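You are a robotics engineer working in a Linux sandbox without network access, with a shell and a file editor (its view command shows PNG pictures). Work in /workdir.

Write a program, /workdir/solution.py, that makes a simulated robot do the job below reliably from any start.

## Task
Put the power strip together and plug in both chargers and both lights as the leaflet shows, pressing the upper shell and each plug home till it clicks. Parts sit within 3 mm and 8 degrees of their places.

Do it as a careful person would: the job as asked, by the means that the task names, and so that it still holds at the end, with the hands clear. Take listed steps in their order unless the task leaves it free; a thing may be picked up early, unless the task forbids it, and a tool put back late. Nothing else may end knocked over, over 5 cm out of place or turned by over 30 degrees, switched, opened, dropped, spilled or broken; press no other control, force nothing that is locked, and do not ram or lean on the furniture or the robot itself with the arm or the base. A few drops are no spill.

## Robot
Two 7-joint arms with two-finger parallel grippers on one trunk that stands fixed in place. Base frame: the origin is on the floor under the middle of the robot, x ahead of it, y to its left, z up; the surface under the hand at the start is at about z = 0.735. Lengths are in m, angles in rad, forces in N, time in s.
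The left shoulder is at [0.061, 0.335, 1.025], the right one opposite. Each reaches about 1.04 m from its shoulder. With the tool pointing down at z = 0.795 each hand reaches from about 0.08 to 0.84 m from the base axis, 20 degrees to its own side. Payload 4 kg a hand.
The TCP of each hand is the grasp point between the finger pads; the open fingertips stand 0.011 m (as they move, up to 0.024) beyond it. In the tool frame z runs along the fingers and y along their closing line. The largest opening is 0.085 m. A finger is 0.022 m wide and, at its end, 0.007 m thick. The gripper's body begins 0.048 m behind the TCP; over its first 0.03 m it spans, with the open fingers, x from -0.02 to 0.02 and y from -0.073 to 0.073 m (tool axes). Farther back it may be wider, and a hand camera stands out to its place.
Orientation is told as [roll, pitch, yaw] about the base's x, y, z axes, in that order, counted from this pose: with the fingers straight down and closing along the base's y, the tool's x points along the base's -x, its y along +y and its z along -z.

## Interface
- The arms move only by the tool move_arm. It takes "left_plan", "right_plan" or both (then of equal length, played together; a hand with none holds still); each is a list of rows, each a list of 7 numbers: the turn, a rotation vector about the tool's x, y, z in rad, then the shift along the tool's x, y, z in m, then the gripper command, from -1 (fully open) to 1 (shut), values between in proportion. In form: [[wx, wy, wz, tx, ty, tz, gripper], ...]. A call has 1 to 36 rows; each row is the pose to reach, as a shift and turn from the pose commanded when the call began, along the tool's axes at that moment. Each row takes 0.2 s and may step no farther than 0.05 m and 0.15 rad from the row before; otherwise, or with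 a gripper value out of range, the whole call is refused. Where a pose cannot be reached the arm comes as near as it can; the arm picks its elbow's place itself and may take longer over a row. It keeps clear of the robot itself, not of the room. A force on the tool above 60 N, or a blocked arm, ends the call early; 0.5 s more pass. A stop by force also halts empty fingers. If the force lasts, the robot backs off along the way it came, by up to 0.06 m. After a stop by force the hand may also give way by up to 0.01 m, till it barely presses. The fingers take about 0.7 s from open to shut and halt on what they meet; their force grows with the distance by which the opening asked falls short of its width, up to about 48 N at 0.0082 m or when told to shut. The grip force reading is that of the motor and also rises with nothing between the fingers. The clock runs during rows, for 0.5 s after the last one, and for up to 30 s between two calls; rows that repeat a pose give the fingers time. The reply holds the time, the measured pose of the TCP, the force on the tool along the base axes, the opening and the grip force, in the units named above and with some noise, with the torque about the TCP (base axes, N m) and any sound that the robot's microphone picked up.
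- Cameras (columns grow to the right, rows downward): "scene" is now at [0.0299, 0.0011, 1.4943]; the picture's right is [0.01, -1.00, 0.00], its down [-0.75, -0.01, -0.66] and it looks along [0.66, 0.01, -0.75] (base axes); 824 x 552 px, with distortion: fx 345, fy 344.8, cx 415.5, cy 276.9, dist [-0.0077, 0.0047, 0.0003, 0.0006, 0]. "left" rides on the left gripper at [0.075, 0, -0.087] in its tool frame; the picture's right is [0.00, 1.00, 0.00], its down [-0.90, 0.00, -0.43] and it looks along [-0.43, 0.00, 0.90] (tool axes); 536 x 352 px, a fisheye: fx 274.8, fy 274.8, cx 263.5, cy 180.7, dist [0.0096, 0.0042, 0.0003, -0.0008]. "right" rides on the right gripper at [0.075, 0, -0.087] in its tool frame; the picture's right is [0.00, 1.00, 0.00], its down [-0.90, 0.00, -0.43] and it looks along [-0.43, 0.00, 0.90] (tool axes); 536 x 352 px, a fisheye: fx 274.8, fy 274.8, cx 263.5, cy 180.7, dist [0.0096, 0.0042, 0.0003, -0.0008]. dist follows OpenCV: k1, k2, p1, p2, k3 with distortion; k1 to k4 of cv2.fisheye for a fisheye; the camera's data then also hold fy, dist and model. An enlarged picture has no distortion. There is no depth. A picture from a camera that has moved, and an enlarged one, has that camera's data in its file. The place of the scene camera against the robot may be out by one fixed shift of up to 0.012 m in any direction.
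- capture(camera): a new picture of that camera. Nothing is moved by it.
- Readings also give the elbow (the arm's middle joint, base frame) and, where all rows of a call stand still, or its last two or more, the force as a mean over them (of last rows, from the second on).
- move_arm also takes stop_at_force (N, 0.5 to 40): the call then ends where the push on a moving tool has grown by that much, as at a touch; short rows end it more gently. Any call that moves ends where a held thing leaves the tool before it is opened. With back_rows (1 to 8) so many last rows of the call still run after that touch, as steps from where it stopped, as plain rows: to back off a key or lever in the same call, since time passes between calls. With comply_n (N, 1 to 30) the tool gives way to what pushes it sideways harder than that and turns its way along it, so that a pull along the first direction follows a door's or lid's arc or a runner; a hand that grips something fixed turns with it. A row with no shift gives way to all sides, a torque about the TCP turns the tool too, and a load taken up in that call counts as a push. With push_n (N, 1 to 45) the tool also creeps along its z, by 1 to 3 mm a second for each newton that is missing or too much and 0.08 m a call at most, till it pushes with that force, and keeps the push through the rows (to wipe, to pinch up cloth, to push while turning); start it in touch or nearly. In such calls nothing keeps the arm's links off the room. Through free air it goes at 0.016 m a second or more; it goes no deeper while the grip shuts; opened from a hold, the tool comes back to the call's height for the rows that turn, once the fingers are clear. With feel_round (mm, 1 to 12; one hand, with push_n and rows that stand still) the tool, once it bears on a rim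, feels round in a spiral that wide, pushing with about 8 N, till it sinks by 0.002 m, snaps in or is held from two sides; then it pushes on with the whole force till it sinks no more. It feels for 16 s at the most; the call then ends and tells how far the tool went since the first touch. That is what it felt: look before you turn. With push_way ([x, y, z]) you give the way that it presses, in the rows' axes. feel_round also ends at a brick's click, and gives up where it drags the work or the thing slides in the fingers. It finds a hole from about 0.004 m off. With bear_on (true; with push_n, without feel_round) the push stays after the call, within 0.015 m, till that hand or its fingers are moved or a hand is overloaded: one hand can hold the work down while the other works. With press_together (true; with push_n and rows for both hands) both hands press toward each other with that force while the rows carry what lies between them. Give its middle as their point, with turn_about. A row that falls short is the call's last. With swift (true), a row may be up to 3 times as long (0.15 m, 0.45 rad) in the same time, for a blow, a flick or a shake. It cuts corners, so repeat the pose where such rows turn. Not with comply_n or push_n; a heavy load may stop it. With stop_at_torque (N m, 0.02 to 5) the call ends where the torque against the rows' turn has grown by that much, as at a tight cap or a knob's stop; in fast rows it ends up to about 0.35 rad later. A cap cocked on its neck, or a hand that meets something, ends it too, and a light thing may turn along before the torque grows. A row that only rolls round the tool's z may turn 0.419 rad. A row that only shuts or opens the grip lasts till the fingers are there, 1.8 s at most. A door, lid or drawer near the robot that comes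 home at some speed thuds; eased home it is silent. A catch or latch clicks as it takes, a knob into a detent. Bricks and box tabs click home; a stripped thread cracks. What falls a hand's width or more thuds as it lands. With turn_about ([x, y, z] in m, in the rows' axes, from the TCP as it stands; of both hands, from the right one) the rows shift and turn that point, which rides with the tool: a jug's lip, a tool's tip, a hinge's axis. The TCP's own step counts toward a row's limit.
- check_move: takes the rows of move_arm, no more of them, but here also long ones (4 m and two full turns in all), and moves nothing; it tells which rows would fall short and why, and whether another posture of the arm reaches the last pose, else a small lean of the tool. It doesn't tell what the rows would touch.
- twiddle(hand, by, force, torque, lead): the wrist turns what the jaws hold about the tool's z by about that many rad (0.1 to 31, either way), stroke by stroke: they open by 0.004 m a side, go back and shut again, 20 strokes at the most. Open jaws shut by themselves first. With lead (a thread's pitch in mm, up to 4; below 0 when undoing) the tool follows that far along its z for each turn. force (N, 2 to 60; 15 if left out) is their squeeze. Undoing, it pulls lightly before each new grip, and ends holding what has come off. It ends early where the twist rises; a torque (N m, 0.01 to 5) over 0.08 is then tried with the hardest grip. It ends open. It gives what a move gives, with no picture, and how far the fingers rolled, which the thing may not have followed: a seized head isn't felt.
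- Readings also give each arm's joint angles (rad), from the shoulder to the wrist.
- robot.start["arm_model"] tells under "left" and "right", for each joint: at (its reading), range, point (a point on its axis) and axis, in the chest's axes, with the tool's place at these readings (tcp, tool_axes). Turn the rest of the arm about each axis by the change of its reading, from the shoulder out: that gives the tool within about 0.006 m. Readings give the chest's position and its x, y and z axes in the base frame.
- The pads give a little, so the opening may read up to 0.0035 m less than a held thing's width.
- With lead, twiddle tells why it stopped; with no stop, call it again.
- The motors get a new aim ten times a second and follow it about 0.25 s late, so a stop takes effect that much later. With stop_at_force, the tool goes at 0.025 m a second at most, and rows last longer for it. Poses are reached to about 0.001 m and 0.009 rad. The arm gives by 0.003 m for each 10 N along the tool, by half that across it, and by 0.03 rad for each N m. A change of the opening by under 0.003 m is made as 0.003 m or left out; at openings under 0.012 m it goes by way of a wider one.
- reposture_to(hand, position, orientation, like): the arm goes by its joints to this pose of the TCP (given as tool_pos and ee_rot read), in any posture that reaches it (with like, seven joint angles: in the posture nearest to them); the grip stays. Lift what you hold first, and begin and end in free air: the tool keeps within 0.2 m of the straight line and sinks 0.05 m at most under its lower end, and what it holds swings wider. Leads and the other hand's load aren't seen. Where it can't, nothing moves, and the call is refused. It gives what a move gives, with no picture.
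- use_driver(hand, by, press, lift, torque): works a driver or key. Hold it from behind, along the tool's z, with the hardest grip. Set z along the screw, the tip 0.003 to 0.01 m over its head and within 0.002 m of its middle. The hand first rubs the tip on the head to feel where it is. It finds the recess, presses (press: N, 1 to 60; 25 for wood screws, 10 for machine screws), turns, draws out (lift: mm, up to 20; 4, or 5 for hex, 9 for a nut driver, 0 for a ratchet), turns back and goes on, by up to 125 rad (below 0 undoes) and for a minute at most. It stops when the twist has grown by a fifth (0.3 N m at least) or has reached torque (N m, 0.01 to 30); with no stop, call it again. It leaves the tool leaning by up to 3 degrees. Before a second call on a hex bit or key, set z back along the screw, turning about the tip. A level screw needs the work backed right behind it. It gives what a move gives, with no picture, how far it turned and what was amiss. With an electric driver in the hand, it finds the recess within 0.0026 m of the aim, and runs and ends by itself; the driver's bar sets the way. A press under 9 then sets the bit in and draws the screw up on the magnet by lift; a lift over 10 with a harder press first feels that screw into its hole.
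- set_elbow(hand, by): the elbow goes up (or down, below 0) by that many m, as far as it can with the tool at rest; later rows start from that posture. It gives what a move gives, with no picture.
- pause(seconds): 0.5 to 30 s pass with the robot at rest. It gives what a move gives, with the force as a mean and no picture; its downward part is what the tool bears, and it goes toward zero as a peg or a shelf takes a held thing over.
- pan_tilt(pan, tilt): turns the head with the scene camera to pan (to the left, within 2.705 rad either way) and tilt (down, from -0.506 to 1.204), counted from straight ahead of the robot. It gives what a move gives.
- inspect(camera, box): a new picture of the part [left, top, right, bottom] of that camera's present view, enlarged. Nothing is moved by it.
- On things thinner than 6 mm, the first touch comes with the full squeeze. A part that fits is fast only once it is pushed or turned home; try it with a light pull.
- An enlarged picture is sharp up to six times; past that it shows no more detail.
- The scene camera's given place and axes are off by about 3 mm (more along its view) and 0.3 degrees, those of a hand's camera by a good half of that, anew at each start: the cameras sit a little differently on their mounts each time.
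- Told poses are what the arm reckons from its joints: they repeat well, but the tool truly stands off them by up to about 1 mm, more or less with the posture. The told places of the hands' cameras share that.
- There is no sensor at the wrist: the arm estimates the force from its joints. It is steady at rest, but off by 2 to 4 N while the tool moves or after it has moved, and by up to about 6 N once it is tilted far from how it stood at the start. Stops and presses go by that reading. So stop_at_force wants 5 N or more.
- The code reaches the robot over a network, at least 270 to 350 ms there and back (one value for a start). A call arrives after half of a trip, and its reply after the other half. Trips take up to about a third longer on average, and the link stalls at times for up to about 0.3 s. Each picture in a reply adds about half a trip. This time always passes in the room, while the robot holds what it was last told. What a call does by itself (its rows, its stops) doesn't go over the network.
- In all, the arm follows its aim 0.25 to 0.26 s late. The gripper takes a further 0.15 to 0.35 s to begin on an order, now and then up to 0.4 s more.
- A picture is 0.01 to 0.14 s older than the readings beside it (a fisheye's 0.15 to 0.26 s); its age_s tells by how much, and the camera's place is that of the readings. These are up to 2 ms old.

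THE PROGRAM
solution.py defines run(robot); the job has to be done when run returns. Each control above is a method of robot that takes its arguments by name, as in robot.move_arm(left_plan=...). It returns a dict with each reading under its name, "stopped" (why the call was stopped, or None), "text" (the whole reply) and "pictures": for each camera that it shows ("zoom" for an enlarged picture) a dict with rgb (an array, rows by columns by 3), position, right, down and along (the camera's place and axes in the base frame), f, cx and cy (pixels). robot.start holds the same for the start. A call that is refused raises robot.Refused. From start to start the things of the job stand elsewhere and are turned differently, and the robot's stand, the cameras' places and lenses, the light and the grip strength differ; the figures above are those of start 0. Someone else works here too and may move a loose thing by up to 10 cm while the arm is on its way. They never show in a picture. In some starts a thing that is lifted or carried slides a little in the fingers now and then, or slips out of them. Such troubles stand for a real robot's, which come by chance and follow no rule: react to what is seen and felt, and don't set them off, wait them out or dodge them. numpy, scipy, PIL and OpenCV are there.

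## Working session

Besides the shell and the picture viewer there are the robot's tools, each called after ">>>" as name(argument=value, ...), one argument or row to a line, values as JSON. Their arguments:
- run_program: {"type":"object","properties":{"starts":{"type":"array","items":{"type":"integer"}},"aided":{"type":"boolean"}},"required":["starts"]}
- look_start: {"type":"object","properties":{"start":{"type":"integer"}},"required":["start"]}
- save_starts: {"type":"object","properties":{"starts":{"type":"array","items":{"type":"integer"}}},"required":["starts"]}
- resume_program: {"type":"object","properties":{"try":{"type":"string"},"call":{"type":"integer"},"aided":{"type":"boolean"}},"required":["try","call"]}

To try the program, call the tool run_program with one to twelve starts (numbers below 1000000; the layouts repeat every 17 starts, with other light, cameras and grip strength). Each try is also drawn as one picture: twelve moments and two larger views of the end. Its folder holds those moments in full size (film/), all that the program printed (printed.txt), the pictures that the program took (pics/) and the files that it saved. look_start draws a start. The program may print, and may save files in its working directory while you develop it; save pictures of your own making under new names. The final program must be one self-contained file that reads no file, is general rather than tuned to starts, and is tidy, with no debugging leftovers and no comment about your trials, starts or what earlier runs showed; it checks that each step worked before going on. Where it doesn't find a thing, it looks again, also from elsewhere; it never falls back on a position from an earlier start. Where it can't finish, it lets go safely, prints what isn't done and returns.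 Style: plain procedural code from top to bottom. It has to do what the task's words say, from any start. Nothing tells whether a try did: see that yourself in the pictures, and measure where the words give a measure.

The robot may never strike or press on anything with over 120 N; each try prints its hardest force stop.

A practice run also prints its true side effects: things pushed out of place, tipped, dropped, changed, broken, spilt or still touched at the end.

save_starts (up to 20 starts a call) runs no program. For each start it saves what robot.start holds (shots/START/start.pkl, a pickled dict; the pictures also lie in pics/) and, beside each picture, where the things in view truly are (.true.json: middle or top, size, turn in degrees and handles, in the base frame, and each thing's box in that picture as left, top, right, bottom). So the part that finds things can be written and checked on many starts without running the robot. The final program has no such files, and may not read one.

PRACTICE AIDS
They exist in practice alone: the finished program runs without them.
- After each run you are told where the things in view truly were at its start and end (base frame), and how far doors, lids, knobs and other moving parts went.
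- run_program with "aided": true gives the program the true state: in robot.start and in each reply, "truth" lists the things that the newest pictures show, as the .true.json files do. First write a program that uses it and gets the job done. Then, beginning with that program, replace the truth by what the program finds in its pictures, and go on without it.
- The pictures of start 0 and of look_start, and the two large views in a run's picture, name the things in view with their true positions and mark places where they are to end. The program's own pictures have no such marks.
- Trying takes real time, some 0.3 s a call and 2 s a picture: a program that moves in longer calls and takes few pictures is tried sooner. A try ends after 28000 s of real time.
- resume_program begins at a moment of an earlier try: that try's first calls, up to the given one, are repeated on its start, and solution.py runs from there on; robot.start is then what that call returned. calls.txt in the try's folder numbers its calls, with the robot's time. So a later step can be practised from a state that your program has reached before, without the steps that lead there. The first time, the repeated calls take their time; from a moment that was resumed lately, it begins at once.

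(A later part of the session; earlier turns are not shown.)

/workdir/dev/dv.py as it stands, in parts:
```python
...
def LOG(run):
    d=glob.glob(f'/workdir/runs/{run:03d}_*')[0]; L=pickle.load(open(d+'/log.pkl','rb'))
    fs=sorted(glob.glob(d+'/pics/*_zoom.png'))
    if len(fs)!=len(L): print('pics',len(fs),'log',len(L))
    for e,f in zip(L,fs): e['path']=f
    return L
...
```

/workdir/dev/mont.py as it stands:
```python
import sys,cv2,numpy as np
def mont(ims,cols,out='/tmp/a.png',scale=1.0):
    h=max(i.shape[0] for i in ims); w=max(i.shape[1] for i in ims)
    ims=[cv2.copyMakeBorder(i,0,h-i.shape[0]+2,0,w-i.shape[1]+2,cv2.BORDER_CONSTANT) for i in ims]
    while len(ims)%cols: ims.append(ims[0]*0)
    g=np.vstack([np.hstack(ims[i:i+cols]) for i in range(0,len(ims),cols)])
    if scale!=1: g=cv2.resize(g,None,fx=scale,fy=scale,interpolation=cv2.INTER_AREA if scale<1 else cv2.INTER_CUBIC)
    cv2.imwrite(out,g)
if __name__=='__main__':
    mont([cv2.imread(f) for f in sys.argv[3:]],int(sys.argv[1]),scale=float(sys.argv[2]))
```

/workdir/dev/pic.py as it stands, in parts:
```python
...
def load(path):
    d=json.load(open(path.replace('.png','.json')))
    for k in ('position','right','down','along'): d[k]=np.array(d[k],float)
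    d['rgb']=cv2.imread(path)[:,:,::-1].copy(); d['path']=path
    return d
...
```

```bash
cd /workdir && cat src/c_fit.py src/d_arm.py dev/debug.py dev/dv.py
```

```text
# ---------------------------------------------------------------------------
# Colours and pictures.
# ---------------------------------------------------------------------------

# Each colour: a tolerance and a chain of points in the plane of log(red / green) and log(blue / green).
PALETTE = {
    "blue": (0.05, [(-0.32, 0.33), (-0.22, 0.28), (-0.15, 0.27)]),
    "grey": (0.05, [(-0.03, 0.16), (0.03, 0.08), (0.08, -0.02), (0.01, 0.0)]),
    "wood": (0.05, [(0.21, -0.17), (0.14, -0.22), (0.26, -0.29), (0.33, -0.38)]),
    "teal": (0.10, [(-1.25, 0.1), (-0.85, 0.14), (-0.5, 0.08)]),
    "green": (0.09, [(-0.33, -0.2), (-0.6, -0.2), (-0.65, -0.45), (-0.3, -0.4)]),
    "pink": (0.06, [(0.27, 0.12), (0.5, 0.19), (0.58, 0.24), (0.55, 0.08)]),
    "purple": (0.10, [(0.3, 0.45), (0.4, 0.58), (0.45, 0.75)]),
    "red": (0.15, [(0.9, -0.03), (1.3, -0.08), (1.7, -0.1)]),
    "yellow": (0.07, [(0.15, -0.6), (0.2, -0.9), (0.22, -1.35)]),
    "orange": (0.06, [(0.3, -0.58), (0.48, -0.85), (0.56, -1.05), (0.63, -0.7), (0.48, -0.36)]),
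    "brass": (0.12, [(-0.15, -0.1), (-0.05, -0.45), (0.2, -0.65), (0.3, -1.1), (0.6, -0.8)]),
}
COLOURS = list(PALETTE)
EDGE_STRENGTH = 4.0


def colour_table():
    grid = np.stack(np.meshgrid(*[np.arange(-200, 200) / 100] * 2, indexing="ij"), -1)
    layers = []
    for tolerance, chain in PALETTE.values():
        least = np.inf
        for a, b in zip(np.array(chain[:-1]), np.array(chain[1:])):
            share = np.clip((grid - a) @ (b - a) / ((b - a) @ (b - a)), 0, 1)
            least = np.minimum(least, np.linalg.norm(grid - a - share[..., None] * (b - a), axis=-1))
        layers.append(1 / (1 + (least / (1.4 * tolerance)) ** 4))
    return np.array(layers, np.float32)


COLOUR_TABLE = colour_table()


def chroma(rgb):
    logs = np.log(rgb + 8)
    return logs[..., ::2] - logs[..., 1:2]


def likeness(rgb, colour):
    """From 0 to 1, how well pixels match a colour (a name, or numbers into COLOURS)."""
    cell = np.clip(np.rint(chroma(rgb) * 100) + 200, 0, 399).astype(int)
    return COLOUR_TABLE[COLOURS.index(colour) if isinstance(colour, str) else colour, cell[..., 0], cell[..., 1]]


def make_view(picture, mount_error=np.eye(4), cast=(1, 1, 1)):
    """An enlarged picture, ready for fitting."""
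    turn = Rotation.from_matrix(np.array([picture["right"], picture["down"], picture["along"]]).T).as_rotvec()
    told = frame(1000 * np.array(picture["position"]), turn)
    image = cv2.GaussianBlur(np.asarray(picture["rgb"], np.float32) / np.float32(cast), (0, 0), 0.9)
    return dict(image=image, told=told, pose=told @ mount_error, f=picture["f"],
                centre=np.array([picture["cx"], picture["cy"]]))


def project(view, points):
    """Pixels of points given in the camera's frame."""
    return points[..., :2] / np.maximum(points[..., 2:], 1.0) * view["f"] + view["centre"]


def in_picture(view, pixels, margin=4):
    return ((pixels >= margin) & (pixels < np.array(view["image"].shape[1::-1]) - 1 - margin)).all(-1)


# ---------------------------------------------------------------------------
# Fitting shapes to the edges in pictures.
# ---------------------------------------------------------------------------

def shape_lines(body, pose, view):
    """Rows of: start, end, a point on the material's side, colour, kind of edge and owning solid."""
    eye, rows = inv(pose)[:3, 3], []

    def add(starts, ends, inner, colour, kind, owner):
        rows.append(np.hstack([starts, ends, np.broadcast_to(inner, starts.shape),
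                               np.tile((COLOURS.index(colour), kind, owner), (len(starts), 1))]))

    for index, solid in enumerate(body["solids"]):
        if not solid["colour"]:
            continue
        pixels = project(view, apply(pose, solid["skin"])).astype(np.float32)
        rim = solid["skin"][cv2.convexHull(pixels, returnPoints=False)[:, 0]]
        add(rim, np.roll(rim, 1, 0), solid["middle"], solid["colour"], BORDER, index)
        if not solid["radius"] and not solid["round"]:
            facing = np.sign(eye - solid["middle"]) * (np.abs(eye - solid["middle"]) > 1.05 * solid["half"] + 4)
            for axis in np.eye(3):
                if np.count_nonzero(facing * (1 - axis)) == 2:
                    ends = solid["middle"] + solid["half"] * (facing * (1 - axis) + [[-1], [1]] * axis)
                    add(ends[:1], ends[1:], solid["middle"], solid["colour"], CREASE, index)
    for points, colour in body["holes"]:
        add(points, np.roll(points, 1, 0), 1.2 * points - 0.2 * points.mean(0), colour, HOLE, -1)
    return np.vstack(rows)


def outline(body, pose, view, covers=(), spacing=5):
    """Points along the shape's visible edges, with their pixels, outward normals, colours and kinds.

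    The pose of the shape, and of the things that may cover it, is given in the camera's frame.
    """
    lines = shape_lines(body, pose, view)
    ends = project(view, apply(pose, lines[:, :6].reshape(-1, 2, 3)))
    lengths = np.clip(np.linalg.norm(ends[:, 1] - ends[:, 0], axis=1), 1e-6, 3000)
    run = np.cumsum(lengths)
    marks = np.arange(spacing / 2, run[-1], spacing)
    which = np.searchsorted(run, marks)
    lines, share = lines[which], (run[which] - marks) / lengths[which]
    points = lines[:, :3] + share[:, None] * (lines[:, 3:6] - lines[:, :3])
    seen = apply(pose, points)
    pixels = project(view, seen)
    normals = unit(ends[which, 1] - ends[which, 0])[:, ::-1] * (1, -1)
    normals *= np.sign(((pixels - project(view, apply(pose, lines[:, 6:9]))) * normals).sum(1))[:, None]
    colours, kinds, owners = lines[:, 9:].T.astype(int)
    keep = (seen[:, 2] > 20) & in_picture(view, pixels) & ~hidden_by(body, pose, np.zeros(3), seen, owners)
    for cover, cover_pose, grow in covers:
        keep &= ~hidden_by(cover, cover_pose, np.zeros(3), seen, grow=grow)
    for index, solid in enumerate(body["solids"]):
        if solid["colour"]:
            alike = (kinds == BORDER) & (owners != index) & (colours == COLOURS.index(solid["colour"]))
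            if alike.any():
                kinds[alike & hidden_by(dict(solids=[solid]), pose, np.zeros(3), 3 * seen)] = CREASE
    scale = view["f"] / np.median(seen[keep, 2]) if keep.any() else 1.0
    return dict(points=points[keep], pixels=pixels[keep], normals=normals[keep], colours=colours[keep],
                kinds=kinds[keep], scale=scale, view=view)


def edges_near(marks, reach):
    """Offsets along the normals, and scores, of the likeliest edges within so many pixels of an outline."""
    steps = np.arange(-reach - 4, reach + 5, dtype=np.float32)
    normals, profile = marks["normals"], 0
    for aside in (-2, 0, 2):
        grid = (marks["pixels"] + aside * normals[:, ::-1] * (1, -1))[:, None] + steps[:, None] * normals[:, None]
        profile = profile + cv2.remap(marks["view"]["image"], grid.astype(np.float32), None, cv2.INTER_LINEAR,
                                      borderMode=cv2.BORDER_REPLICATE) / 3
    level = 16 * np.sqrt(profile + 8)
    slope = np.linalg.norm(level[:, 4:-2] - level[:, 2:-4], axis=2)
    before, here, after = slope[:, :-2], slope[:, 1:-1], slope[:, 2:]
    offsets = steps[4:-4] + 0.5 * (before - after) / np.minimum(before - 2 * here + after, -1e-6)
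    scores = np.where((here >= before) & (here > after) & (here > EDGE_STRENGTH), here / (here + 3 * EDGE_STRENGTH), 0)
    alike = likeness(profile, marks["colours"][:, None])
    inside, outside = np.maximum(alike[:, :-8], alike[:, 2:-6]), np.minimum(alike[:, 8:], alike[:, 6:-2])
    darker = level[:, 1:-7].sum(2) > level[:, 7:-1].sum(2)
    kinds = marks["kinds"][:, None]
    scores = scores * (0.1 + 0.9 * inside) * np.select(
        [kinds == BORDER, kinds == CREASE], [1 - 0.6 * outside, 0.15 + 0.6 * outside], 0.2 + 0.8 * darker)
    best = np.argsort(-scores, axis=1)[:, :4]
    scores = np.take_along_axis(scores, best, 1)
    return np.where(scores > 0, np.take_along_axis(offsets, best, 1), 1e3), scores


def fit_edges(body, views, place, spread, covers=None, reaches=(4, 1.5, 0.8), spacing=5):
    """Finds the numbers x for which the shape, at place(x, view) in the camera's frame, lies on the edges.

    spread tells how far each number may be from zero beforehand. Returns x, its remaining spread and
    the mean edge score along the visible outline.
    """
    spread = np.array(spread, float)
    x, left, score = np.zeros(len(spread)), spread, 0.0
    for reach in reaches:
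        slopes, offsets, scores, scales = [], [], [], []
        for view in views:
            marks = outline(body, place(x, view), view, covers(view) if covers else (), spacing)
            if len(marks["points"]) < 5:
                continue
            shifted = [project(view, apply(place(x + 1e-3 * step, view), marks["points"])) for step in np.eye(len(x))]
            slopes.append((((np.array(shifted) - marks["pixels"]) * marks["normals"]).sum(2) / 1e-3).T)
            found = edges_near(marks, int(max(3, reach * marks["scale"])))
            offsets.append(found[0])
            scores.append(found[1])
            scales.append(np.full((len(found[0]), 1), marks["scale"]))
        if not slopes:
            return x, spread, 0.0
        slopes, offsets, scores, scales = map(np.vstack, (slopes, offsets, scores, scales))
        step = search_step(slopes / scales, offsets / scales, scores, spread, x, reach) if reach > 1.9 else 0 * x
        for width in (0.25, 0.2, 0.15, 0.15):
            misses = offsets - (slopes @ step)[:, None]
            weights = scores * np.exp(-0.5 * (misses / np.maximum(width * min(reach, 3) * scales, 1.0)) ** 2)
            choice = weights.argmax(1)[:, None]
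            offset, weight = np.take_along_axis(offsets, choice, 1), np.take_along_axis(weights, choice, 1)
            score = weight.mean()
            weight = weight / (1.5 + 0.2 * scales) ** 2
            normal = slopes.T @ (slopes * weight) + np.diag(spread ** -2)
            step = np.linalg.solve(normal, (slopes.T @ (weight * offset))[:, 0] - x / spread ** 2)
        x, left = x + step, np.sqrt(np.diag(np.linalg.inv(normal)))
    return x, left, score


def search_step(slopes, offsets, scores, spread, x, reach):
    """A random search for the step that brings most of the outline near good edges."""
    dice = np.random.default_rng(0)
    some = dice.permutation(len(slopes))[:250]
    slopes, offsets, scores = slopes[some], offsets[some], scores[some]
    scatter = np.linalg.inv(slopes.T @ slopes / len(slopes) / (0.35 * reach) ** 2 + np.diag(spread ** -2))
    root, kept = np.linalg.cholesky(scatter), np.zeros((1, len(x)))
    for count, size, width in ((600, 1.0, 0.2), (300, 0.4, 0.15), (300, 0.2, 0.1)):
        steps = kept[dice.integers(len(kept), size=count)] + size * dice.normal(size=(count, len(x))) @ root.T
        steps = np.vstack([kept, steps])
        misses = (offsets - (steps @ slopes.T)[..., None]) / (width * reach)
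        worth = (scores / (1 + misses ** 2)).max(2).mean(1) - 0.002 * (((x + steps) / spread) ** 2).sum(1)
        kept = steps[np.argsort(-worth)[:10]]
    return kept[0]


# ---------------------------------------------------------------------------
# Moving the arms and taking pictures.
# ---------------------------------------------------------------------------

HANDS = ("left", "right")
SIDE = {"left": 1, "right": -1}
FINGERS_DOWN = frame(turn=(0, np.pi, 0))
FULL_OPENING = 85.0
WRIST_LENGTH = 309.5
ARM_REACH = 728.0


class Trouble(Exception):
    """A step that didn't work as meant."""


def note_readings(world, reply):
    for hand in HANDS:
        arm = world[hand]
        if hand + "_tool_pos" in reply:
            turn = Rotation.from_euler("xyz", reply[hand + "_ee_rot"]).as_rotvec()
            arm["pose"] = frame(1000 * np.array(reply[hand + "_tool_pos"]), turn) @ FINGERS_DOWN
            arm["force"] = np.array(reply[hand + "_wrist_force"])
            arm["width"] = 1000 * reply[hand + "_grip_width"]
    world["clicks"] += sum(len(re.findall("click|snap", line)) for line in reply["text"].lower().splitlines())


def tool_pose(position, yaw, lean=(0, 0, 0)):
    """Fingers down, turned by yaw about the vertical, then leant by a level rotation vector."""
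    return frame(position, lean) @ frame(turn=(0, 0, yaw)) @ FINGERS_DOWN


def wrist_turn(world, hand, pose):
    """How far the wrist is wound from its stop (0 to a full turn), and the distance from shoulder to wrist."""
    forearm = apply(pose, (0, 0, -WRIST_LENGTH)) - world[hand]["shoulder"]
    local = pose[:3, :3].T @ forearm
    return (SIDE[hand] * np.arctan2(-local[1], -local[0]) + 0.5) % (2 * np.pi) - 0.5, np.linalg.norm(forearm)


def pose_numbers(world, hand, pose):
    """Position, yaw and lean of a tool pose, with the yaw counted the way the wrist can wind."""
    axis = np.cross(-EZ, pose[:3, 2])
    lean = unit(axis) * np.arctan2(np.linalg.norm(axis), -pose[2, 2])
    upright = frame(turn=-lean) @ pose
    yaw = np.arctan2(-upright[1, 0], -upright[0, 0])
    wound = SIDE[hand] * wrist_turn(world, hand, pose)[0]
    return np.r_[pose[:3, 3], wound + wrap(yaw - wound), lean]


def poses_between(world, hand, start, end, step):
    a, b = pose_numbers(world, hand, start), pose_numbers(world, hand, end)
    turn = np.abs(b - a)[3] + np.linalg.norm((b - a)[4:])
    count = max(1, int(np.ceil(max(np.linalg.norm((b - a)[:3]) / step, turn / min(0.14, step / 200)))))
    return [tool_pose(n[:3], n[3], n[4:]) for n in np.linspace(a, b, count + 1)[1:]]


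def rows_for(start, poses, opening):
    steps = [inv(start) @ pose for pose in poses]
    grip = float(np.clip(1 - 2 * opening / FULL_OPENING, -1, 1))
    return [[*map(float, turn_of(step)), *map(float, step[:3, 3] / 1000), grip] for step in steps]


def follow(world, hand, poses, opening=None, **options):
    """Takes the tool through the poses, one row each. Returns why it stopped, if it did."""
    arm = world[hand]
    arm["opening"] = arm["opening"] if opening is None else opening
    for first in range(0, len(poses), 36):
        rows = rows_for(arm["pose"], poses[first:first + 36], arm["opening"])
        reply = world["robot"].move_arm(**{hand + "_plan": rows}, **options)
        note_readings(world, reply)
        if reply["stopped"]:
            return reply["stopped"]
    return None


def move(world, hand, *goals, step=45.0, opening=None, settle=0, **options):
    poses = [world[hand]["pose"]]
    for goal in goals:
        poses += poses_between(world, hand, poses[-1], goal, step)
    return follow(world, hand, poses[1:] + poses[-1:] * settle, opening, **options)


def off_by(pose, goal):
    return np.linalg.norm(pose[:3, 3] - goal[:3, 3]), np.linalg.norm(turn_of(inv(pose) @ goal))


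def enlarge(world, camera, points, margin=0.0):
    """An enlarged picture of the part of a camera's view that holds the points."""
    lens = world[camera]["lens"]
    told = world[camera]["pose"] @ world[camera]["mount"]
    seen = apply(inv(told), points)
    seen = (seen[:, None] + margin * SIGNS[::2, [0, 1]] @ np.eye(3)[:2]).reshape(-1, 3)
    outward = np.hypot(seen[:, 0], seen[:, 1]) + 1e-9
    angle = np.arctan2(outward, seen[:, 2])
    radius = angle if lens["model"] == "fisheye" else np.tan(np.minimum(angle, 1.4))
    pixels = lens["f"] * seen[:, :2] * (radius / outward)[:, None] + (lens["cx"], lens["cy"])
    size = np.array(lens["rgb"].shape[1::-1])
    low = np.clip(pixels.min(0), 0, size - 40)
    high = np.clip(pixels.max(0), low + 40, size)
    reply = world["robot"].inspect(camera=camera, box=[int(n) for n in (*low, *high)])
    return make_view(reply["pictures"]["zoom"], world[camera]["mount_error"], world[camera]["cast"])


def told_pose(picture):
    turn = Rotation.from_matrix(np.array([picture["right"], picture["down"], picture["along"]]).T).as_rotvec()
    return frame(1000 * np.array(picture["position"]), turn)


def new_world(robot):
    start = robot.start
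    world = dict(robot=robot, clicks=0)
    for camera in (*HANDS, "scene"):
        world[camera] = dict(lens=start["pictures"][camera], pose=np.eye(4), mount_error=np.eye(4), cast=np.ones(3))
    note_readings(world, start)
    for camera in (*HANDS, "scene"):
        world[camera]["mount"] = inv(world[camera]["pose"]) @ told_pose(start["pictures"][camera])
    for hand in HANDS:
        shoulder = np.array(start["chest position"]) + start["arm_model"][hand]["point"][1] @ np.array(start["chest axes"])
        world[hand].update(shoulder=1000 * shoulder, opening=FULL_OPENING, load=None)
    return world


# ---- development only ----
import pickle as _pickle
np.set_printoptions(precision=2, suppress=True, linewidth=200)
_LOG = []
_follow, _enlarge = follow, enlarge
def follow(world, hand, poses, opening=None, **options):
    rb = world["robot"]
    r = _follow(world, hand, poses, opening, **options)
    a = world[hand]; L = rb.last
    print("  #%d t%.0f %s" % (rb.n, L["clock"], hand[0]), a["pose"][:3, 3].round(1), "err", (a["pose"][:3, 3] - poses[-1][:3, 3]).round(1), (1000 * turn_of(a["pose"] @ inv(poses[-1]))).round().astype(int), "F", a["force"], "w %.1f %.0fN" % (a["width"], L[hand + "_gripper_force"]), "J", np.round(L[hand + "_joint angles"], 1)[[2, 3, 4, 5, 6]], options or "", r or "", " | ".join(l for l in L["text"].splitlines() if not re.match("clock|left|right|chest|head", l)))
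    return r
def enlarge(world, camera, points, margin=0.0):
    v = _enlarge(world, camera, points, margin)
    L = world["robot"].last_any
    _LOG.append(dict(n=world["robot"].n, camera=camera, told=v["told"], tool=world[camera]["pose"].copy(), width=world[camera].get("width"), err=world[camera]["mount_error"], truth=L.get("truth"), cast=world[camera]["cast"], tag=world.get("tag")))
    _pickle.dump(_LOG, open("log.pkl", "wb"))
    print("  #%d pic %d %s f %.0f" % (world["robot"].n, len(_LOG) - 1, camera, v["f"]), world.get("tag", ""))
    return v
class _Spy:
    def __init__(self, robot):
        self.r = robot; self.start = robot.start; self.Refused = robot.Refused; self.n = 0; self.last = self.last_any = robot.start
    def __getattr__(self, name):
        def call(**k):
            self.n += 1
            r = getattr(self.r, name)(**k); self.last_any = r
            if "clock" in r: self.last = r
            return r
        return call
def truth(world, name):
    return [t for t in world["robot"].start["truth"] if t["name"] == name]
import os
os.environ['OMP_NUM_THREADS']='1'; os.environ['OPENBLAS_NUM_THREADS']='1'
import sys,json,glob
sys.path.insert(0,'/workdir/dev')
for _f in ('a_geom','b_models','c_fit'):
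    import os
    if os.path.exists(f'/workdir/src/{_f}.py'): exec(open(f'/workdir/src/{_f}.py').read())
from pic import load
from mont import mont
np.set_printoptions(precision=2,suppress=True,linewidth=170)
def V(run,n,err=np.eye(4)):
    return make_view(load(glob.glob(f'/workdir/runs/{run:03d}_*/pics/{n:03d}_zoom.png')[0]),err)
def draw(view,items,im=None,covers=(),s=1):
    if im is None: im=cv2.resize(view['image'][:,:,::-1].astype(np.uint8),None,fx=s,fy=s,interpolation=cv2.INTER_CUBIC)
    for body,pose in items:
        pc=inv(view['pose'])@pose
        m=outline(body,pc,view,covers,6/s)
        for u,k in zip(m['pixels'],m['kinds']):
            u=(u+0.5)*s-0.5
            cv2.circle(im,(int(round(u[0]*8)),int(round(u[1]*8))),7,[(0,255,255),(0,255,0),(0,0,255)][k],-1,cv2.LINE_AA,3)
    return im
def six(x): return frame(x[:3],np.array(x[3:6])/100)
def fit_dims(make,dims,dspread,views,place,spread,rounds=(2,1.2,0.8,0.6,0.5),verbose=True,covers=None):
    """fit dimension dict together with pose numbers"""
    from scipy.spatial import cKDTree
    names=list(dspread); n=len(spread)
    sp=np.r_[spread,[dspread[k] for k in names]]; x=np.zeros(len(sp))
    def body(x):
        d=dict(dims); d.update({k:dims[k]+x[n+i] for i,k in enumerate(names)}); return make(**d),d
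    def curves(b,x,v,spc):
        m=outline(b,place(x[:n],v),v,covers(v) if covers else (),spc); return m['pixels'],m['normals'],m
    for reach in rounds:
        b,d=body(x); Q=[]
        for v in views:
            px,nm,m=curves(b,x,v,4); sc=m['scale']; off,st=edges_near(m,int(max(3,reach*sc)))
            w=st*np.exp(-0.5*(off/(0.5*reach*sc))**2); c=w.argmax(1); i=np.arange(len(c))
            ok=w[i,c]>0.02; Q.append((px[ok],nm[ok],off[i,c][ok],w[i,c][ok],sc))
        def res(x):
            b,_=body(x); out=[]
            for v,(p0,n0,off,w,sc) in zip(views,Q):
                px,nm,_=curves(b,x,v,1.0)
                _,j=cKDTree(np.c_[px,8*nm]).query(np.c_[p0,8*n0])
                sg=np.sign((nm[j]*n0).sum(1))
                out.append(((p0+off[:,None]*n0-px[j])*nm[j]).sum(1)*sg/sc)
            return np.concatenate(out)
        r=res(x); J=np.stack([(res(x+0.05*e)-r)/0.05 for e in np.eye(len(x))],1)
        w=np.concatenate([q[3] for q in Q])*(np.abs(J).max(1)<6)/0.3**2
        H=J.T@(J*w[:,None])+np.diag(sp**-2.); x=x-np.linalg.solve(H,J.T@(w*r)+x/sp**2)
    b,d=body(x); sd=np.sqrt(np.diag(np.linalg.inv(H)))
    if verbose: print('rms',np.sqrt((w*r*r).sum()/w.sum()).round(3),'x',x[:n],' '.join(f'{k}={d[k]:.2f}({sd[n+i]:.2f})' for i,k in enumerate(names)))
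    return b,x[:n],d
import pickle
def LOG(run):
    d=glob.glob(f'/workdir/runs/{run:03d}_*')[0]; L=pickle.load(open(d+'/log.pkl','rb'))
    fs=sorted(glob.glob(d+'/pics/*_zoom.png'))
    if len(fs)!=len(L): print('pics',len(fs),'log',len(L))
    for e,f in zip(L,fs): e['path']=f
    return L
def LV(e,err=None):
    v=make_view(load(e['path']),e['err'] if err is None else err,e['cast']); v['tool']=e['tool']; v['width']=e['width']; return v
```

View /workdir/start0/pics/000_scene.png

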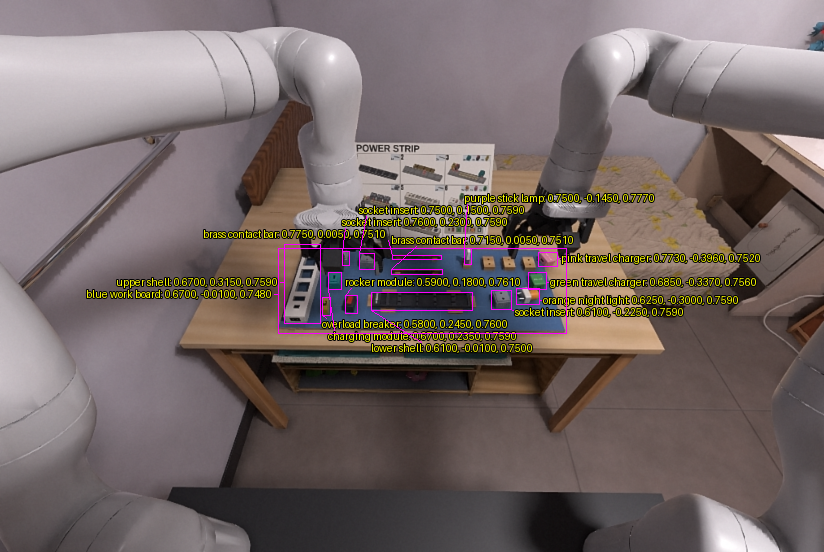

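```bash
cd /workdir && cat dev/mont.py dev/pic.py && sed -n '/development only/,$p' solution.py | tail -n +28 && ls runs/006_start7 runs/006_start7/pics | head -100 && python3 -c "
import json
for t in json.load(open('shots/7/pics/000_scene.true.json')) if True else []: print(t)
" 2>&1 | head -40; ls shots/7 shots/7/pics
```

```text
import sys,cv2,numpy as np
def mont(ims,cols,out='/tmp/a.png',scale=1.0):
    h=max(i.shape[0] for i in ims); w=max(i.shape[1] for i in ims)
    ims=[cv2.copyMakeBorder(i,0,h-i.shape[0]+2,0,w-i.shape[1]+2,cv2.BORDER_CONSTANT) for i in ims]
    while len(ims)%cols: ims.append(ims[0]*0)
    g=np.vstack([np.hstack(ims[i:i+cols]) for i in range(0,len(ims),cols)])
    if scale!=1: g=cv2.resize(g,None,fx=scale,fy=scale,interpolation=cv2.INTER_AREA if scale<1 else cv2.INTER_CUBIC)
    cv2.imwrite(out,g)
if __name__=='__main__':
    mont([cv2.imread(f) for f in sys.argv[3:]],int(sys.argv[1]),scale=float(sys.argv[2]))
import json,cv2,numpy as np,glob
def load(path):
    d=json.load(open(path.replace('.png','.json')))
    for k in ('position','right','down','along'): d[k]=np.array(d[k],float)
    d['rgb']=cv2.imread(path)[:,:,::-1].copy(); d['path']=path
    return d
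def proj(p,X):
    v=(np.asarray(X)-p['position'])@np.array([p['right'],p['down'],p['along']]).T
    return v[...,:2]/v[...,2:]*p['f']+[p['cx'],p['cy']]
def back(p,uv,z):
    d=(uv[0]-p['cx'])/p['f']*p['right']+(uv[1]-p['cy'])/p['f']*p['down']+p['along']
    return p['position']+d*(z-p['position'][2])/d[2]
def rect(p,o,yaw,z,xr,yr,s=10,grid=5,gain=1.0):
    """ortho view in local frame (origin o, yaw deg); xr,yr in mm; local x right, local y up"""
    a=np.radians(yaw); ex=np.array([np.cos(a),np.sin(a),0]); ey=np.array([-np.sin(a),np.cos(a),0])
    xs=np.arange(xr[0]*s,xr[1]*s)/s; ys=np.arange(yr[1]*s,yr[0]*s,-1)/s
    X=np.array([o[0],o[1],z])+xs[None,:,None]*ex*1e-3+ys[:,None,None]*ey*1e-3
    uv=proj(p,X).astype(np.float32)
    im=cv2.remap(p['rgb'],uv[...,0],uv[...,1],cv2.INTER_CUBIC)[:,:,::-1].copy()
    im=np.clip(im*gain,0,255).astype(np.uint8)
    for x in range(int(np.ceil(xr[0])),int(xr[1])):
        u=int((x-xr[0])*s); L=14 if x%grid==0 else 6
        cv2.line(im,(u,0),(u,L),(0,255,255),1)
        if x%grid==0:
            cv2.putText(im,str(x),(u-10,26),0,0.35,(0,255,255),1)
            for y in range(int(np.ceil(yr[0]/grid))*grid,int(yr[1]),grid): cv2.circle(im,(u,int((yr[1]-y)*s)),1,(0,255,0),-1)
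    for y in range(int(np.ceil(yr[0])),int(yr[1])):
        v=int((yr[1]-y)*s); L=14 if y%grid==0 else 6
        cv2.line(im,(0,v),(L,v),(0,255,255),1)
        if y%grid==0: cv2.putText(im,str(y),(16,v+4),0,0.35,(0,255,255),1)
    return im
        return call
def truth(world, name):
    return [t for t in world["robot"].start["truth"] if t["name"] == name]
def cam_look(w, h, X, yaw, down, dist, half, tag):
    """camera at dist from X, ray `down` rad from vertical, X 8 deg above picture middle"""
    X = np.array(X, float); f = np.array([np.cos(yaw), np.sin(yaw), 0]); pitch = max(0.0, down - 0.35)
    T = tool_pose((0, 0, 0), yaw, -pitch * np.cross(EZ, f))
    cam = X - dist * (np.sin(down) * f - np.cos(down) * EZ)
    T[:3, 3] = cam - (T @ w[h]["mount"])[:3, 3]
    if T[2, 3] < 812: T[:3, 3] += (812 - T[2, 3]) * unit(cam - X) / np.cos(down)
    move(w, h, T, settle=2); w["tag"] = tag
    enlarge(w, h, [X], half)
def run(robot):
    w = new_world(_Spy(robot)); H = QUARTER
    print(w["left"]["mount"], w["right"]["mount"])
    y0 = 1000 * truth(w, "lower shell")[0]["centre"][1]
    S = frame((610, y0, 744), (0, 0, -H))
    move(w, "right", tool_pose((400, -450, 1000), -0.3))
    for k, yaw in enumerate((0.2, H, 2 * H, 3 * H)):
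        move(w, "left", tool_pose((610, y0 + 90, 830), yaw), settle=2); w["tag"] = "cal"
        enlarge(w, "left", apply(S, [(x, y, 3) for x in (-150, -60) for y in (-45, 45)]))
    cam_look(w, "left", (610, y0 + 100, 748), H, 1.0, 170, 60, "jig")
    cam_look(w, "left", (610, y0 + 100, 748), 0.2, 1.0, 170, 60, "jig")
    cam_look(w, "left", (610, y0 - 20, 748), 0.2, 1.0, 170, 90, "jig")
    cam_look(w, "left", (715, y0 + 15, 750), 0.2, 0.9, 200, 90, "bar")
    for n, X in (("breaker", [580, y0 + 255, 760]), ("rocker", [590, y0 + 190, 760]), ("usb", [670, y0 + 245, 760]), ("insert", [750, y0 + 160, 760])):
        cam_look(w, "left", X, 0.3, 1.05, 170, 32, n)
        if n in ("rocker", "insert"): cam_look(w, "left", X, H, 1.05, 170, 32, n)
    cam_look(w, "left", (560, y0 + 325, 760), 0.4, 1.05, 170, 45, "upper")
    P = tool_pose((550, y0 + 40, 830), H)
    move(w, "left", raised(w["left"]["pose"], 30), P, settle=2)
    for i in range(4): move(w, "left", P, settle=1)
    P = raised(P, -30); move(w, "left", P, step=15, settle=1)
    for i in range(3): move(w, "left", P, settle=1)
    for o in (85, 40, 0):
        move(w, "left", P, opening=o, settle=5); w["tag"] = "fingers"
        enlarge(w, "left", apply(P, [(0, 0, 5)]), o / 2 + 25)
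        enlarge(w, "scene", apply(P, [(20, 0, -60)]), 90)
        move(w, "left", raised(P, -20), step=15)
        move(w, "left", raised(P, -50), step=3, stop_at_force=6)
        print(w["robot"].last["text"] if o == 0 else "")
        move(w, "left", P)
    move(w, "left", tool_pose((480, 150, 950), H, (0, -0.8, 0)), opening=40, settle=2)
    enlarge(w, "scene", apply(w["left"]["pose"], [(20, 0, -70)]), 110)
    move(w, "left", tool_pose((480, 150, 950), 0.1, (0, -0.8, 0)), opening=40, settle=2)
    enlarge(w, "scene", apply(w["left"]["pose"], [(0, 0, -50)]), 90)
    move(w, "left", tool_pose((400, 450, 1000), 0.5), opening=85)
    for k, yaw in enumerate((-0.2, -H, -2 * H)):
        move(w, "right", tool_pose((610, y0 - 90, 835), yaw), settle=2); w["tag"] = "cal"
        enlarge(w, "right", apply(S, [(x, y, 3) for x in (150, 60) for y in (-45, 45)]))
    move(w, "right", raised(w["right"]["pose"], 40))
    for n in ("pink travel charger", "orange night light"):
        X = 1000 * np.array(truth(w, n)[0]["centre"])
        for yaw, d in ((-0.1, 0.0), (-0.1, 0.9), (-H, 0.9), (-2.4, 0.6)):
            cam_look(w, "right", X, yaw, d, 170, 42, n)
    move(w, "right", raised(w["right"]["pose"], 30))
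    cam_look(w, "right", (750, y0 - 135, 777), -0.1, 1.0, 190, 45, "lamp")
    cam_look(w, "right", (750, y0 - 135, 777), -1.0, 1.0, 190, 45, "lamp")
    cam_look(w, "right", (750, y0 - 260, 760), -0.1, 0.7, 230, 100, "holders")
    rows = rows_for(w["right"]["pose"], [tool_pose((700, -300, 900), -0.3), tool_pose((900, -300, 800), -0.3), tool_pose((700, -300, 900), -2.3)], 85)
    print(robot.check_move(right_plan=rows))
    print(robot.check_move(right_plan=rows[:1]))
runs/006_start7:
calls.txt
film
film.png
log.pkl
pics
printed.txt
solution.py

runs/006_start7/pics:
000_left.json
000_left.png
000_right.json
000_right.png
000_scene.json
000_scene.png
003_zoom.json
003_zoom.png
006_zoom.json
006_zoom.png
009_zoom.json
009_zoom.png
011_zoom.json
011_zoom.png
014_zoom.json
014_zoom.png
016_zoom.json
016_zoom.png
019_zoom.json
019_zoom.png
021_zoom.json
021_zoom.png
024_zoom.json
024_zoom.png
026_zoom.json
026_zoom.png
029_zoom.json
029_zoom.png
031_zoom.json
031_zoom.png
034_zoom.json
034_zoom.png
037_zoom.json
037_zoom.png
039_zoom.json
039_zoom.png
053_zoom.json
053_zoom.png
054_zoom.json
054_zoom.png
060_zoom.json
060_zoom.png
061_zoom.json
061_zoom.png
067_zoom.json
067_zoom.png
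068_zoom.json
068_zoom.png
074_zoom.json
074_zoom.png
077_zoom.json
077_zoom.png
081_zoom.json
081_zoom.png
083_zoom.json
083_zoom.png
086_zoom.json
086_zoom.png
090_zoom.json
090_zoom.png
092_zoom.json
092_zoom.png
095_zoom.json
095_zoom.png
097_zoom.json
097_zoom.png
100_zoom.json
100_zoom.png
102_zoom.json
102_zoom.png
105_zoom.json
105_zoom.png
107_zoom.json
107_zoom.png
111_zoom.json
111_zoom.png
113_zoom.json
113_zoom.png
115_zoom.json
115_zoom.png
time_s
things
shots/7:
pics
start.pkl

shots/7/pics:
000_left.json
000_left.png
000_left.true.json
000_right.json
000_right.png
000_right.true.json
000_scene.json
000_scene.png
000_scene.true.json
```

```bash
cd /workdir && cat > /tmp/t.py <<'E'
exec(open('/workdir/dev/dv.py').read())
L=LOG(6)
for i,e in enumerate(L): print(i,e['camera'],e['tag'],e['tool'][:3,3].round(),e['width'])
E
python3 /tmp/t.py; cat runs/006_start7/printed.txt | head -120
```

```text
0 left cal [610. 130. 830.] 85.3
1 left cal [611. 130. 830.] 85.3
2 left cal [609. 130. 830.] 85.3
3 left cal [610. 130. 830.] 85.3
4 left jig [610. 110. 814.] 85.3
5 left jig [580. 134. 815.] 85.3
6 left jig [581.  14. 816.] 85.3
7 left bar [670.  46. 838.] 85.3
8 left breaker [549. 285. 826.] 85.3
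9 left rocker [558. 220. 825.] 85.3
10 left rocker [590. 197. 825.] 85.3
11 left usb [638. 275. 826.] 85.3
12 left insert [718. 190. 825.] 85.3
13 left insert [743. 171. 826.] 85.3
14 left upper [529. 353. 825.] 85.3
15 left fingers [550.  80. 799.] 85.3
16 scene fingers [0. 0. 0.] None
17 left fingers [551.  80. 801.] 40.0
18 scene fingers [0. 0. 0.] None
19 left fingers [550.  80. 800.] 0.0
20 scene fingers [0. 0. 0.] None
21 scene fingers [0. 0. 0.] None
22 scene fingers [0. 0. 0.] None
23 right cal [609. -50. 835.] 85.3
24 right cal [609. -50. 835.] 85.3
25 right cal [610. -50. 835.] 85.3
26 right pink travel charger [ 760. -242.  840.] 85.3
27 right pink travel charger [ 661. -233.  827.] 85.3
28 right pink travel charger [ 686. -210.  826.] 85.3
29 right pink travel charger [ 688. -234.  831.] 85.3
30 right orange night light [ 786. -333.  841.] 85.3
31 right orange night light [ 691. -323.  831.] 85.3
32 right orange night light [ 714. -301.  830.] 85.3
33 right orange night light [ 717. -324.  833.] 85.3
34 right lamp [701. -89. 856.] 85.3
35 right lamp [725. -54. 856.] 85.3
36 right holders [ 701. -215.  880.] 85.3
[[ -0.    -0.9   -0.43  75.13]
 [  1.     0.    -0.    -0.29]
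 [  0.    -0.43   0.9  -88.23]
 [  0.     0.     0.     1.  ]] [[  0.    -0.9   -0.43  74.03]
 [  1.     0.    -0.    -0.4 ]
 [  0.    -0.43   0.9  -86.55]
 [  0.     0.     0.     1.  ]]
  #1 t3 r [ 401.3 -449.5 1000.6] err [1.3 0.5 0.6] [-1  4  7] F [0.4 0.  0.3] w 85.3 0N J [-1.   1.8  0.3  1.2  2.9]   
  #2 t5 l [609.7 129.8 829.6] err [-0.3 -0.2 -0.4] [-1 -2  3] F [ 0.5 -2.   0.3] w 85.3 0N J [-1.   1.2  0.9  1.3  2. ]   
  #3 pic 0 left f 902 cal
  #4 t9 l [610.6 130.3 830.2] err [0.6 0.3 0.2] [ 0 -3 -4] F [ 0.3 -2.5 -0.2] w 85.3 0N J [-0.7  1.2  0.7  1.2  0.8]   
  #5 pic 1 left f 1029 cal
  #6 t13 l [609.4 130.2 830.2] err [-0.6  0.2  0.2] [2 4 4] F [-0.4 -0.2  1.9] w 85.3 0N J [-0.4  1.3  0.3  1.1 -0.6]   
  #7 pic 2 left f 998 cal
  #8 t17 l [610.4 130.  830.4] err [0.4 0.  0.4] [-5 -4 -1] F [ 0.9 -0.6 -0.8] w 85.3 0N J [-0.   1.3 -0.   1.  -1.9]   
  #9 pic 3 left f 965 cal
  #10 t24 l [609.5 109.8 814.4] err [-0.2 -0.4 -0.7] [-1  6 -1] F [ 0.6 -1.   1.7] w 85.3 0N J [-0.3  0.7  0.8  1.7  0.7]   
  #11 pic 4 left f 732 jig
  #12 t29 l [580.5 134.5 815.4] err [-0.2  0.1  0.3] [ 6 -4  0] F [ 2.8 -0.6  1. ] w 85.3 0N J [-0.4  2.   1.7  0.7  0.8]   
  #13 pic 5 left f 731 jig
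  #14 t31 l [580.6  14.5 815.5] err [-0.1  0.1  0.4] [ 2  4 -3] F [ 2.6 -1.3 -1.3] w 85.3 0N J [-0.5  1.7  1.5  0.9  1. ]   
  #15 pic 6 left f 481 jig
  #16 t33 l [669.5  46.3 838.1] err [ 0.1  0.3 -0.3] [-5  1  3] F [ 1.5 -1.9  0.4] w 85.3 0N J [-0.6  1.4  1.3  0.9  1.5]   
  #17 pic 7 left f 570 bar
  #18 t36 l [548.7 285.3 825.8] err [ 0.5 -0.2  0.3] [-1 -2  1] F [ 3.6 -1.1 -0.2] w 85.3 0N J [-0.4  2.3  2.1  0.8  0.5]   
  #19 pic 8 left f 1392 breaker
  #20 t38 l [557.5 220.4 825.1] err [-0.7 -0.1 -0.4] [-1 -2  1] F [ 3.3 -0.7 -0.2] w 85.3 0N J [-0.5  2.2  1.9  0.8  0.6]   
  #21 pic 9 left f 1394 rocker
  #22 t43 l [590.1 197.  825. ] err [ 0.4  0.2 -0.5] [ 5  7 -1] F [ 0.4 -1.9  0.3] w 85.3 0N J [-0.3  1.1  0.8  1.6  0.7]   
  #23 pic 10 left f 1379 rocker
  #24 t48 l [638.2 275.1 826.5] err [-0.  -0.4  1. ] [-3 -4 -1] F [ 2.3 -1.3  0.4] w 85.3 0N J [-0.4  2.   1.9  0.6  0.8]   
  #25 pic 11 left f 1377 usb
  #26 t50 l [718.4 190.4 824.8] err [ 0.2 -0.1 -0.7] [-1  0  1] F [ 2.1 -0.6 -0.5] w 85.3 0N J [-0.4  1.6  1.6  0.7  1.2]   
  #27 pic 12 left f 1379 insert
  #28 t54 l [743.3 171.2 825.8] err [-6.4  4.4  0.3] [ -62   17 -199] F [-1.1 -1.5 -0.3] w 85.3 0N J [-0.3  0.   0.9  1.8  1.4]   
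  #29 pic 13 left f 1380 insert
  #30 t59 l [529.2 352.7 825.2] err [-0.1  0.3 -0.3] [-3  6  1] F [ 1.7 -1.7  1.1] w 85.3 0N J [-0.4  2.4  2.2  0.7  0.5]   
  #31 pic 14 left f 984 upper
  #32 t63 l [549.6  79.4 830.1] err [-0.4 -0.6  0.1] [-1 -2 -2] F [ 0.  -0.3 -0.6] w 85.3 0N J [-0.6  1.4  0.5  1.   0.7]   
  #33 t64 l [550.6  80.8 830.4] err [0.6 0.8 0.4] [-1 -2 -2] F [ 0.7 -0.8 -1. ] w 85.3 0N J [-0.6  1.4  0.5  1.   0.7]   
  #34 t66 l [549.4  79.5 830. ] err [-0.6 -0.5  0. ] [-1 -2  7] F [ 0.1 -1.4 -0.2] w 85.3 0N J [-0.6  1.4  0.5  1.   0.7]   
  #35 t67 l [550.3  79.8 830.2] err [ 0.3 -0.2  0.2] [-2 -2 -2] F [ 0.4 -1.3 -0.5] w 85.3 0N J [-0.6  1.4  0.5  1.   0.7]   
  #36 t68 l [549.8  81.  829.6] err [-0.2  1.  -0.4] [ 4  3 -2] F [-0.6 -1.5 -0.4] w 85.3 0N J [-0.6  1.4  0.5  1.   0.7]   
  #37 t69 l [550.1  79.5 800. ] err [ 0.1 -0.5  0. ] [ 4  3 -2] F [-0.8 -2.1 -0.6] w 85.3 0N J [-0.6  1.4  0.6  1.   0.7]   
  #38 t70 l [550.   80.  800.2] err [0.  0.  0.2] [-6  2 -2] F [-0.2 -1.5 -0.5] w 85.3 0N J [-0.6  1.4  0.6  1.   0.7]   
  #39 t72 l [549.9  79.8 800.3] err [-0.1 -0.2  0.3] [ 4 -5  7] F [-1.  -2.2  0.1] w 85.3 0N J [-0.6  1.4  0.6  1.   0.7]   
  #40 t73 l [550.1  80.  800.3] err [0.1 0.  0.3] [-5  2 -2] F [-1.2 -1.8 -0.3] w 85.3 0N J [-0.6  1.4  0.6  1.   0.7]   
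  #41 t75 l [550.3  80.  799. ] err [ 0.3  0.  -1. ] [ 3  4 -2] F [-0.8 -1.8  0.7] w 85.3 0N J [-0.6  1.4  0.6  1.   0.7]   
  #42 pic 15 left f 409 fingers
  #43 pic 16 scene f 2509 fingers
  #44 t77 l [549.3  80.4 779.9] err [-0.7  0.4 -0.1] [ 5 -3 -2] F [-0.9 -1.7 -0.5] w 85.3 0N J [-0.6  1.4  0.6  0.9  0.7]   
  #45 t80 l [551.3  79.3 758.1] err [ 1.3 -0.7  8.1] [ -5 -12   2] F [-0.3 -0.8  1.9] w 85.6 1N J [-0.6  1.5  0.6  0.9  0.6] {'stop_at_force': 6} stopped in row 10 (left hand): the force on the tool changed by as much as was asked; the commanded pose now lies on the row's line, as far along as the tool got stopped in row 10 (left hand): the force on the tool changed by as much as was asked; the commanded pose now lies on the row's line, as far along as the tool got

  #46 t81 l [548.9  80.6 798.5] err [-1.1  0.6 -1.5] [0 7 3] F [-1.5 -0.4  0.1] w 85.3 0N J [-0.6  1.4  0.6  1.   0.7]   
  #47 t83 l [550.6  79.7 801. ] err [ 0.6 -0.3  1. ] [ 2  7 -7] F [-1.1 -0.5  0.6] w 40.0 0N J [-0.6  1.4  0.6  1.   0.7]   
  #48 pic 17 left f 635 fingers
  #49 pic 18 scene f 2509 fingers
  #50 t85 l [549.9  80.1 779.4] err [-0.1  0.1 -0.6] [ 2 -3  2] F [ 0.6 -0.3  0. ] w 40.0 0N J [-0.6  1.4  0.6  0.9  0.7]   
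  #51 t87 l [550.   80.  766.7] err [ 0.   0.  16.7] [ 2 -3  2] F [-0.8 -0.3  3.1] w 40.0 0N J [-0.6  1.4  0.6  0.9  0.7] {'stop_at_force': 6} stopped in row 7 (left hand): the force on the tool changed by as much as was asked; the commanded pose now lies on the row's line, as far along as the tool got stopped in row 7 (left hand): the force on the tool changed by as much as was asked; the commanded pose now lies on the row's line, as far along as the tool got

  #52 t88 l [550.5  80.3 800.2] err [0.5 0.3 0.2] [-5 -2  1] F [ 0.1 -0.9 -0.2] w 40.0 0N J [-0.6  1.4  0.6  1.   0.7]   
  #53 t90 l [549.8  79.9 799.8] err [-0.2 -0.1 -0.2] [-5 -2  1] F [ 0.2 -0.9 -0.2] w 0.0 37N J [-0.6  1.4  0.6  1.   0.7]   
  #54 pic 19 left f 1178 fingers
  #55 pic 20 scene f 2509 fingers
  #56 t92 l [549.4  79.7 779.6] err [-0.6 -0.3 -0.4] [ 4  2 -9] F [-0.3 -0.1  1.1] w 0.0 38N J [-0.6  1.4  0.6  0.9  0.7]   
  #57 t94 l [549.6  80.4 768. ] err [-0.4  0.4 18. ] [5 4 2] F [ 0.2 -0.6  2.3] w 0.0 38N J [-0.6  1.4  0.6  0.9  0.7] {'stop_at_force': 6} stopped in row 7 (left hand): the force on the tool changed by as much as was asked; the commanded pose now lies on the row's line, as far along as the tool got stopped in row 7 (left hand): the force on the tool changed by as much as was asked; the commanded pose now lies on the row's line, as far along as the tool got
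clock: 94.0
left_tool_pos: [0.5496, 0.0804, 0.768]
left_ee_rot: [0.004, -0.005, 1.573]
left_wrist_force: [0.2, -0.6, 2.3]
left_torque: [0.12, 0.16, 0.08]
left_grip_width: 0.0
left_gripper_force: 37.9
left_joint angles: [0.166, 0.965, -0.567, 1.44, 0.593, 0.916, 0.663]
left_elbow: [0.4, 0.28, 1.2671]
right_tool_pos: [0.4013, -0.4496, 1.0006]
right_ee_rot: [0.0, 0.004, -0.295]
right_wrist_force: [-0.1, 0.0, -0.1]
right_torque: [-0.06, -0.16, 0.0]
right_grip_width: 0.0853
right_gripper_force: 0.0
right_joint angles: [-1.098, 0.316, -0.979, 1.789, 0.283, 1.19, 2.883]
right_elbow: [0.11, -0.4461, 1.4262]
left joints allow a turn about the tool's z of: [2.793, -4.887]
chest position: [-0.0, -0.0, 1.0248]
chest axes: [[1.0, 0.0, 0.0], [0.0, 1.0, 0.0], [0.0, 0.0, 1.0]]
head pan, tilt: [0.157, 0.89]
stopped in row 7 (left hand): the force on the tool changed by as much as was asked; the commanded pose now lies on the row's line, as far along as the tool got
  #58 t95 l [549.8  80.1 799.7] err [-0.2  0.1 -0.3] [-5  0  2] F [-0.5 -1.9  1.4] w 0.0 38N J [-0.6  1.4  0.6  1.   0.7]   
  #59 t98 l [480.5 149.5 950.6] err [ 0.5 -0.5  0.6] [ 0  1 -4] F [ 3.8 -1.6 -0.8] w 40.0 0N J [-0.1  2.3  1.7  0.5 -0.7]   
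  #60 pic 21 scene f 1614 fingers
  #61 t102 l [480.2 150.1 949.3] err [ 0.2  0.1 -0.7] [1 1 0] F [ 3. -1.  1.] w 40.0 0N J [-0.1  2.3  1.7  0.5  0.7]   
  #62 pic 22 scene f 2030 fingers
  #63 t106 l [ 398.8  449.5 1001.3] err [-1.2 -0.5  1.3] [-1 -5  3] F [-0.8 -1.7  0.4] w 85.3 0N J [-0.1  1.8  0.   1.1  3. ]   
  #64 t110 r [609.4 -50.3 834.9] err [-0.6 -0.3 -0.1] [-2 -2 -3] F [-0.1  0.2  0.5] w 85.3 0N J [-0.7  1.1  0.6  1.2  2.1]   
  #65 pic 23 right f 921 cal
  #66 t114 r [609.3 -50.1 834.9] err [-0.7 -0.1 -0.1] [0 0 4] F [ 0.5 -1.2  0.9] w 85.3 0N J [-0.4  1.1  0.3  1.2  0.9]   
  #67 pic 24 right f 1046 cal
  #68 t118 r [610.2 -50.2 834.9] err [ 0.2 -0.2 -0.1] [3 2 0] F [-0.4 -0.6  1.2] w 85.3 0N J [-0.   1.1  0.   1.1 -0.5]   
  #69 pic 25 right f 1011 cal
  #70 t119 r [609.5 -49.9 874.3] err [-0.7  0.3 -0.6] [0 0 2] F [0.6 0.1 0.2] w 85.3 0N J [-0.   1.1  0.   1.2 -0.5]   
  #71 t125 r [ 760.2 -242.2  839.9] err [ 0.5 -0.2  0.4] [-5  1 -1] F [-0.6 -0.2  0.7] w 85.3 0N J [-0.6  0.4  0.5  1.5  2.8]   
  #72 pic 26 right f 863 pink travel charger
  #73 t128 r [ 661.1 -232.6  827.1] err [-0.2 -0.5  0.5] [3 2 4] F [0.4 0.1 0.9] w 85.3 0N J [-0.   1.8  1.1  0.2  1.7]   
  #74 pic 27 right f 1047 pink travel charger
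  #75 t133 r [ 686.1 -209.7  826. ] err [-0.3  0.5 -0.6] [ 2 -4 -3] F [ 0.5 -0.9  0.6] w 85.3 0N J [0.  0.7 0.5 1.5 1.1]   
  #76 pic 28 right f 1058 pink travel charger
  #77 t136 r [ 688.5 -234.1  831.4] err [ 0.1 -0.7  0.6] [-3  1 -3] F [0.4 0.7 0.4] w 85.3 0N J [-0.   0.5  0.1  1.6  0.5]   
  #78 pic 29 right f 1055 pink travel charger
  #79 t143 r [ 786.5 -332.9  841.4] err [-1.2  0.1 -1.1] [-3 -7 -1] F [-0.3  0.5 -0.8] w 85.3 0N J [-0.2  0.   0.2  1.7  3. ]   
  #80 pic 30 right f 852 orange night light
  #81 t146 r [ 691.  -323.2  831.1] err [ 1.7 -0.1  1.5] [3 7 4] F [ 0.2 -1.2  0.3] w 85.3 0N J [-0.1  1.7  0.8  0.2  2.3]   
  #82 pic 31 right f 1046 orange night light
  #83 t151 r [ 713.8 -301.2  829.5] err [-0.6 -0.  -0.1] [-2 -3 -1] F [-0.3 -0.2  0.5] w 85.3 0N J [0.2 0.8 0.3 1.4 1.2]   
  #84 pic 32 right f 1047 orange night light
  #85 t154 r [ 716.6 -324.2  833.3] err [ 0.2  0.2 -0.5] [ 6  3 -4] F [0.8 0.2 0.9] w 85.3 0N J [0.1 0.3 0.  1.7 0.7]   
  #86 pic 33 right f 1057 orange night light
  #87 t156 r [ 717.  -325.3  862.3] err [ 0.4 -1.1 -1. ] [0 0 0] F [-0.5  0.  -1.1] w 85.3 0N J [0.1 0.2 0.  1.8 0.7]   
  #88 t162 r [700.6 -88.9 856.4] err [-1.1  0.9  0.8] [-2  1  0] F [-0.1  1.1  0.8] w 85.3 0N J [0.1 1.6 0.8 0.4 1.8]   
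  #89 pic 34 right f 1102 lamp
```

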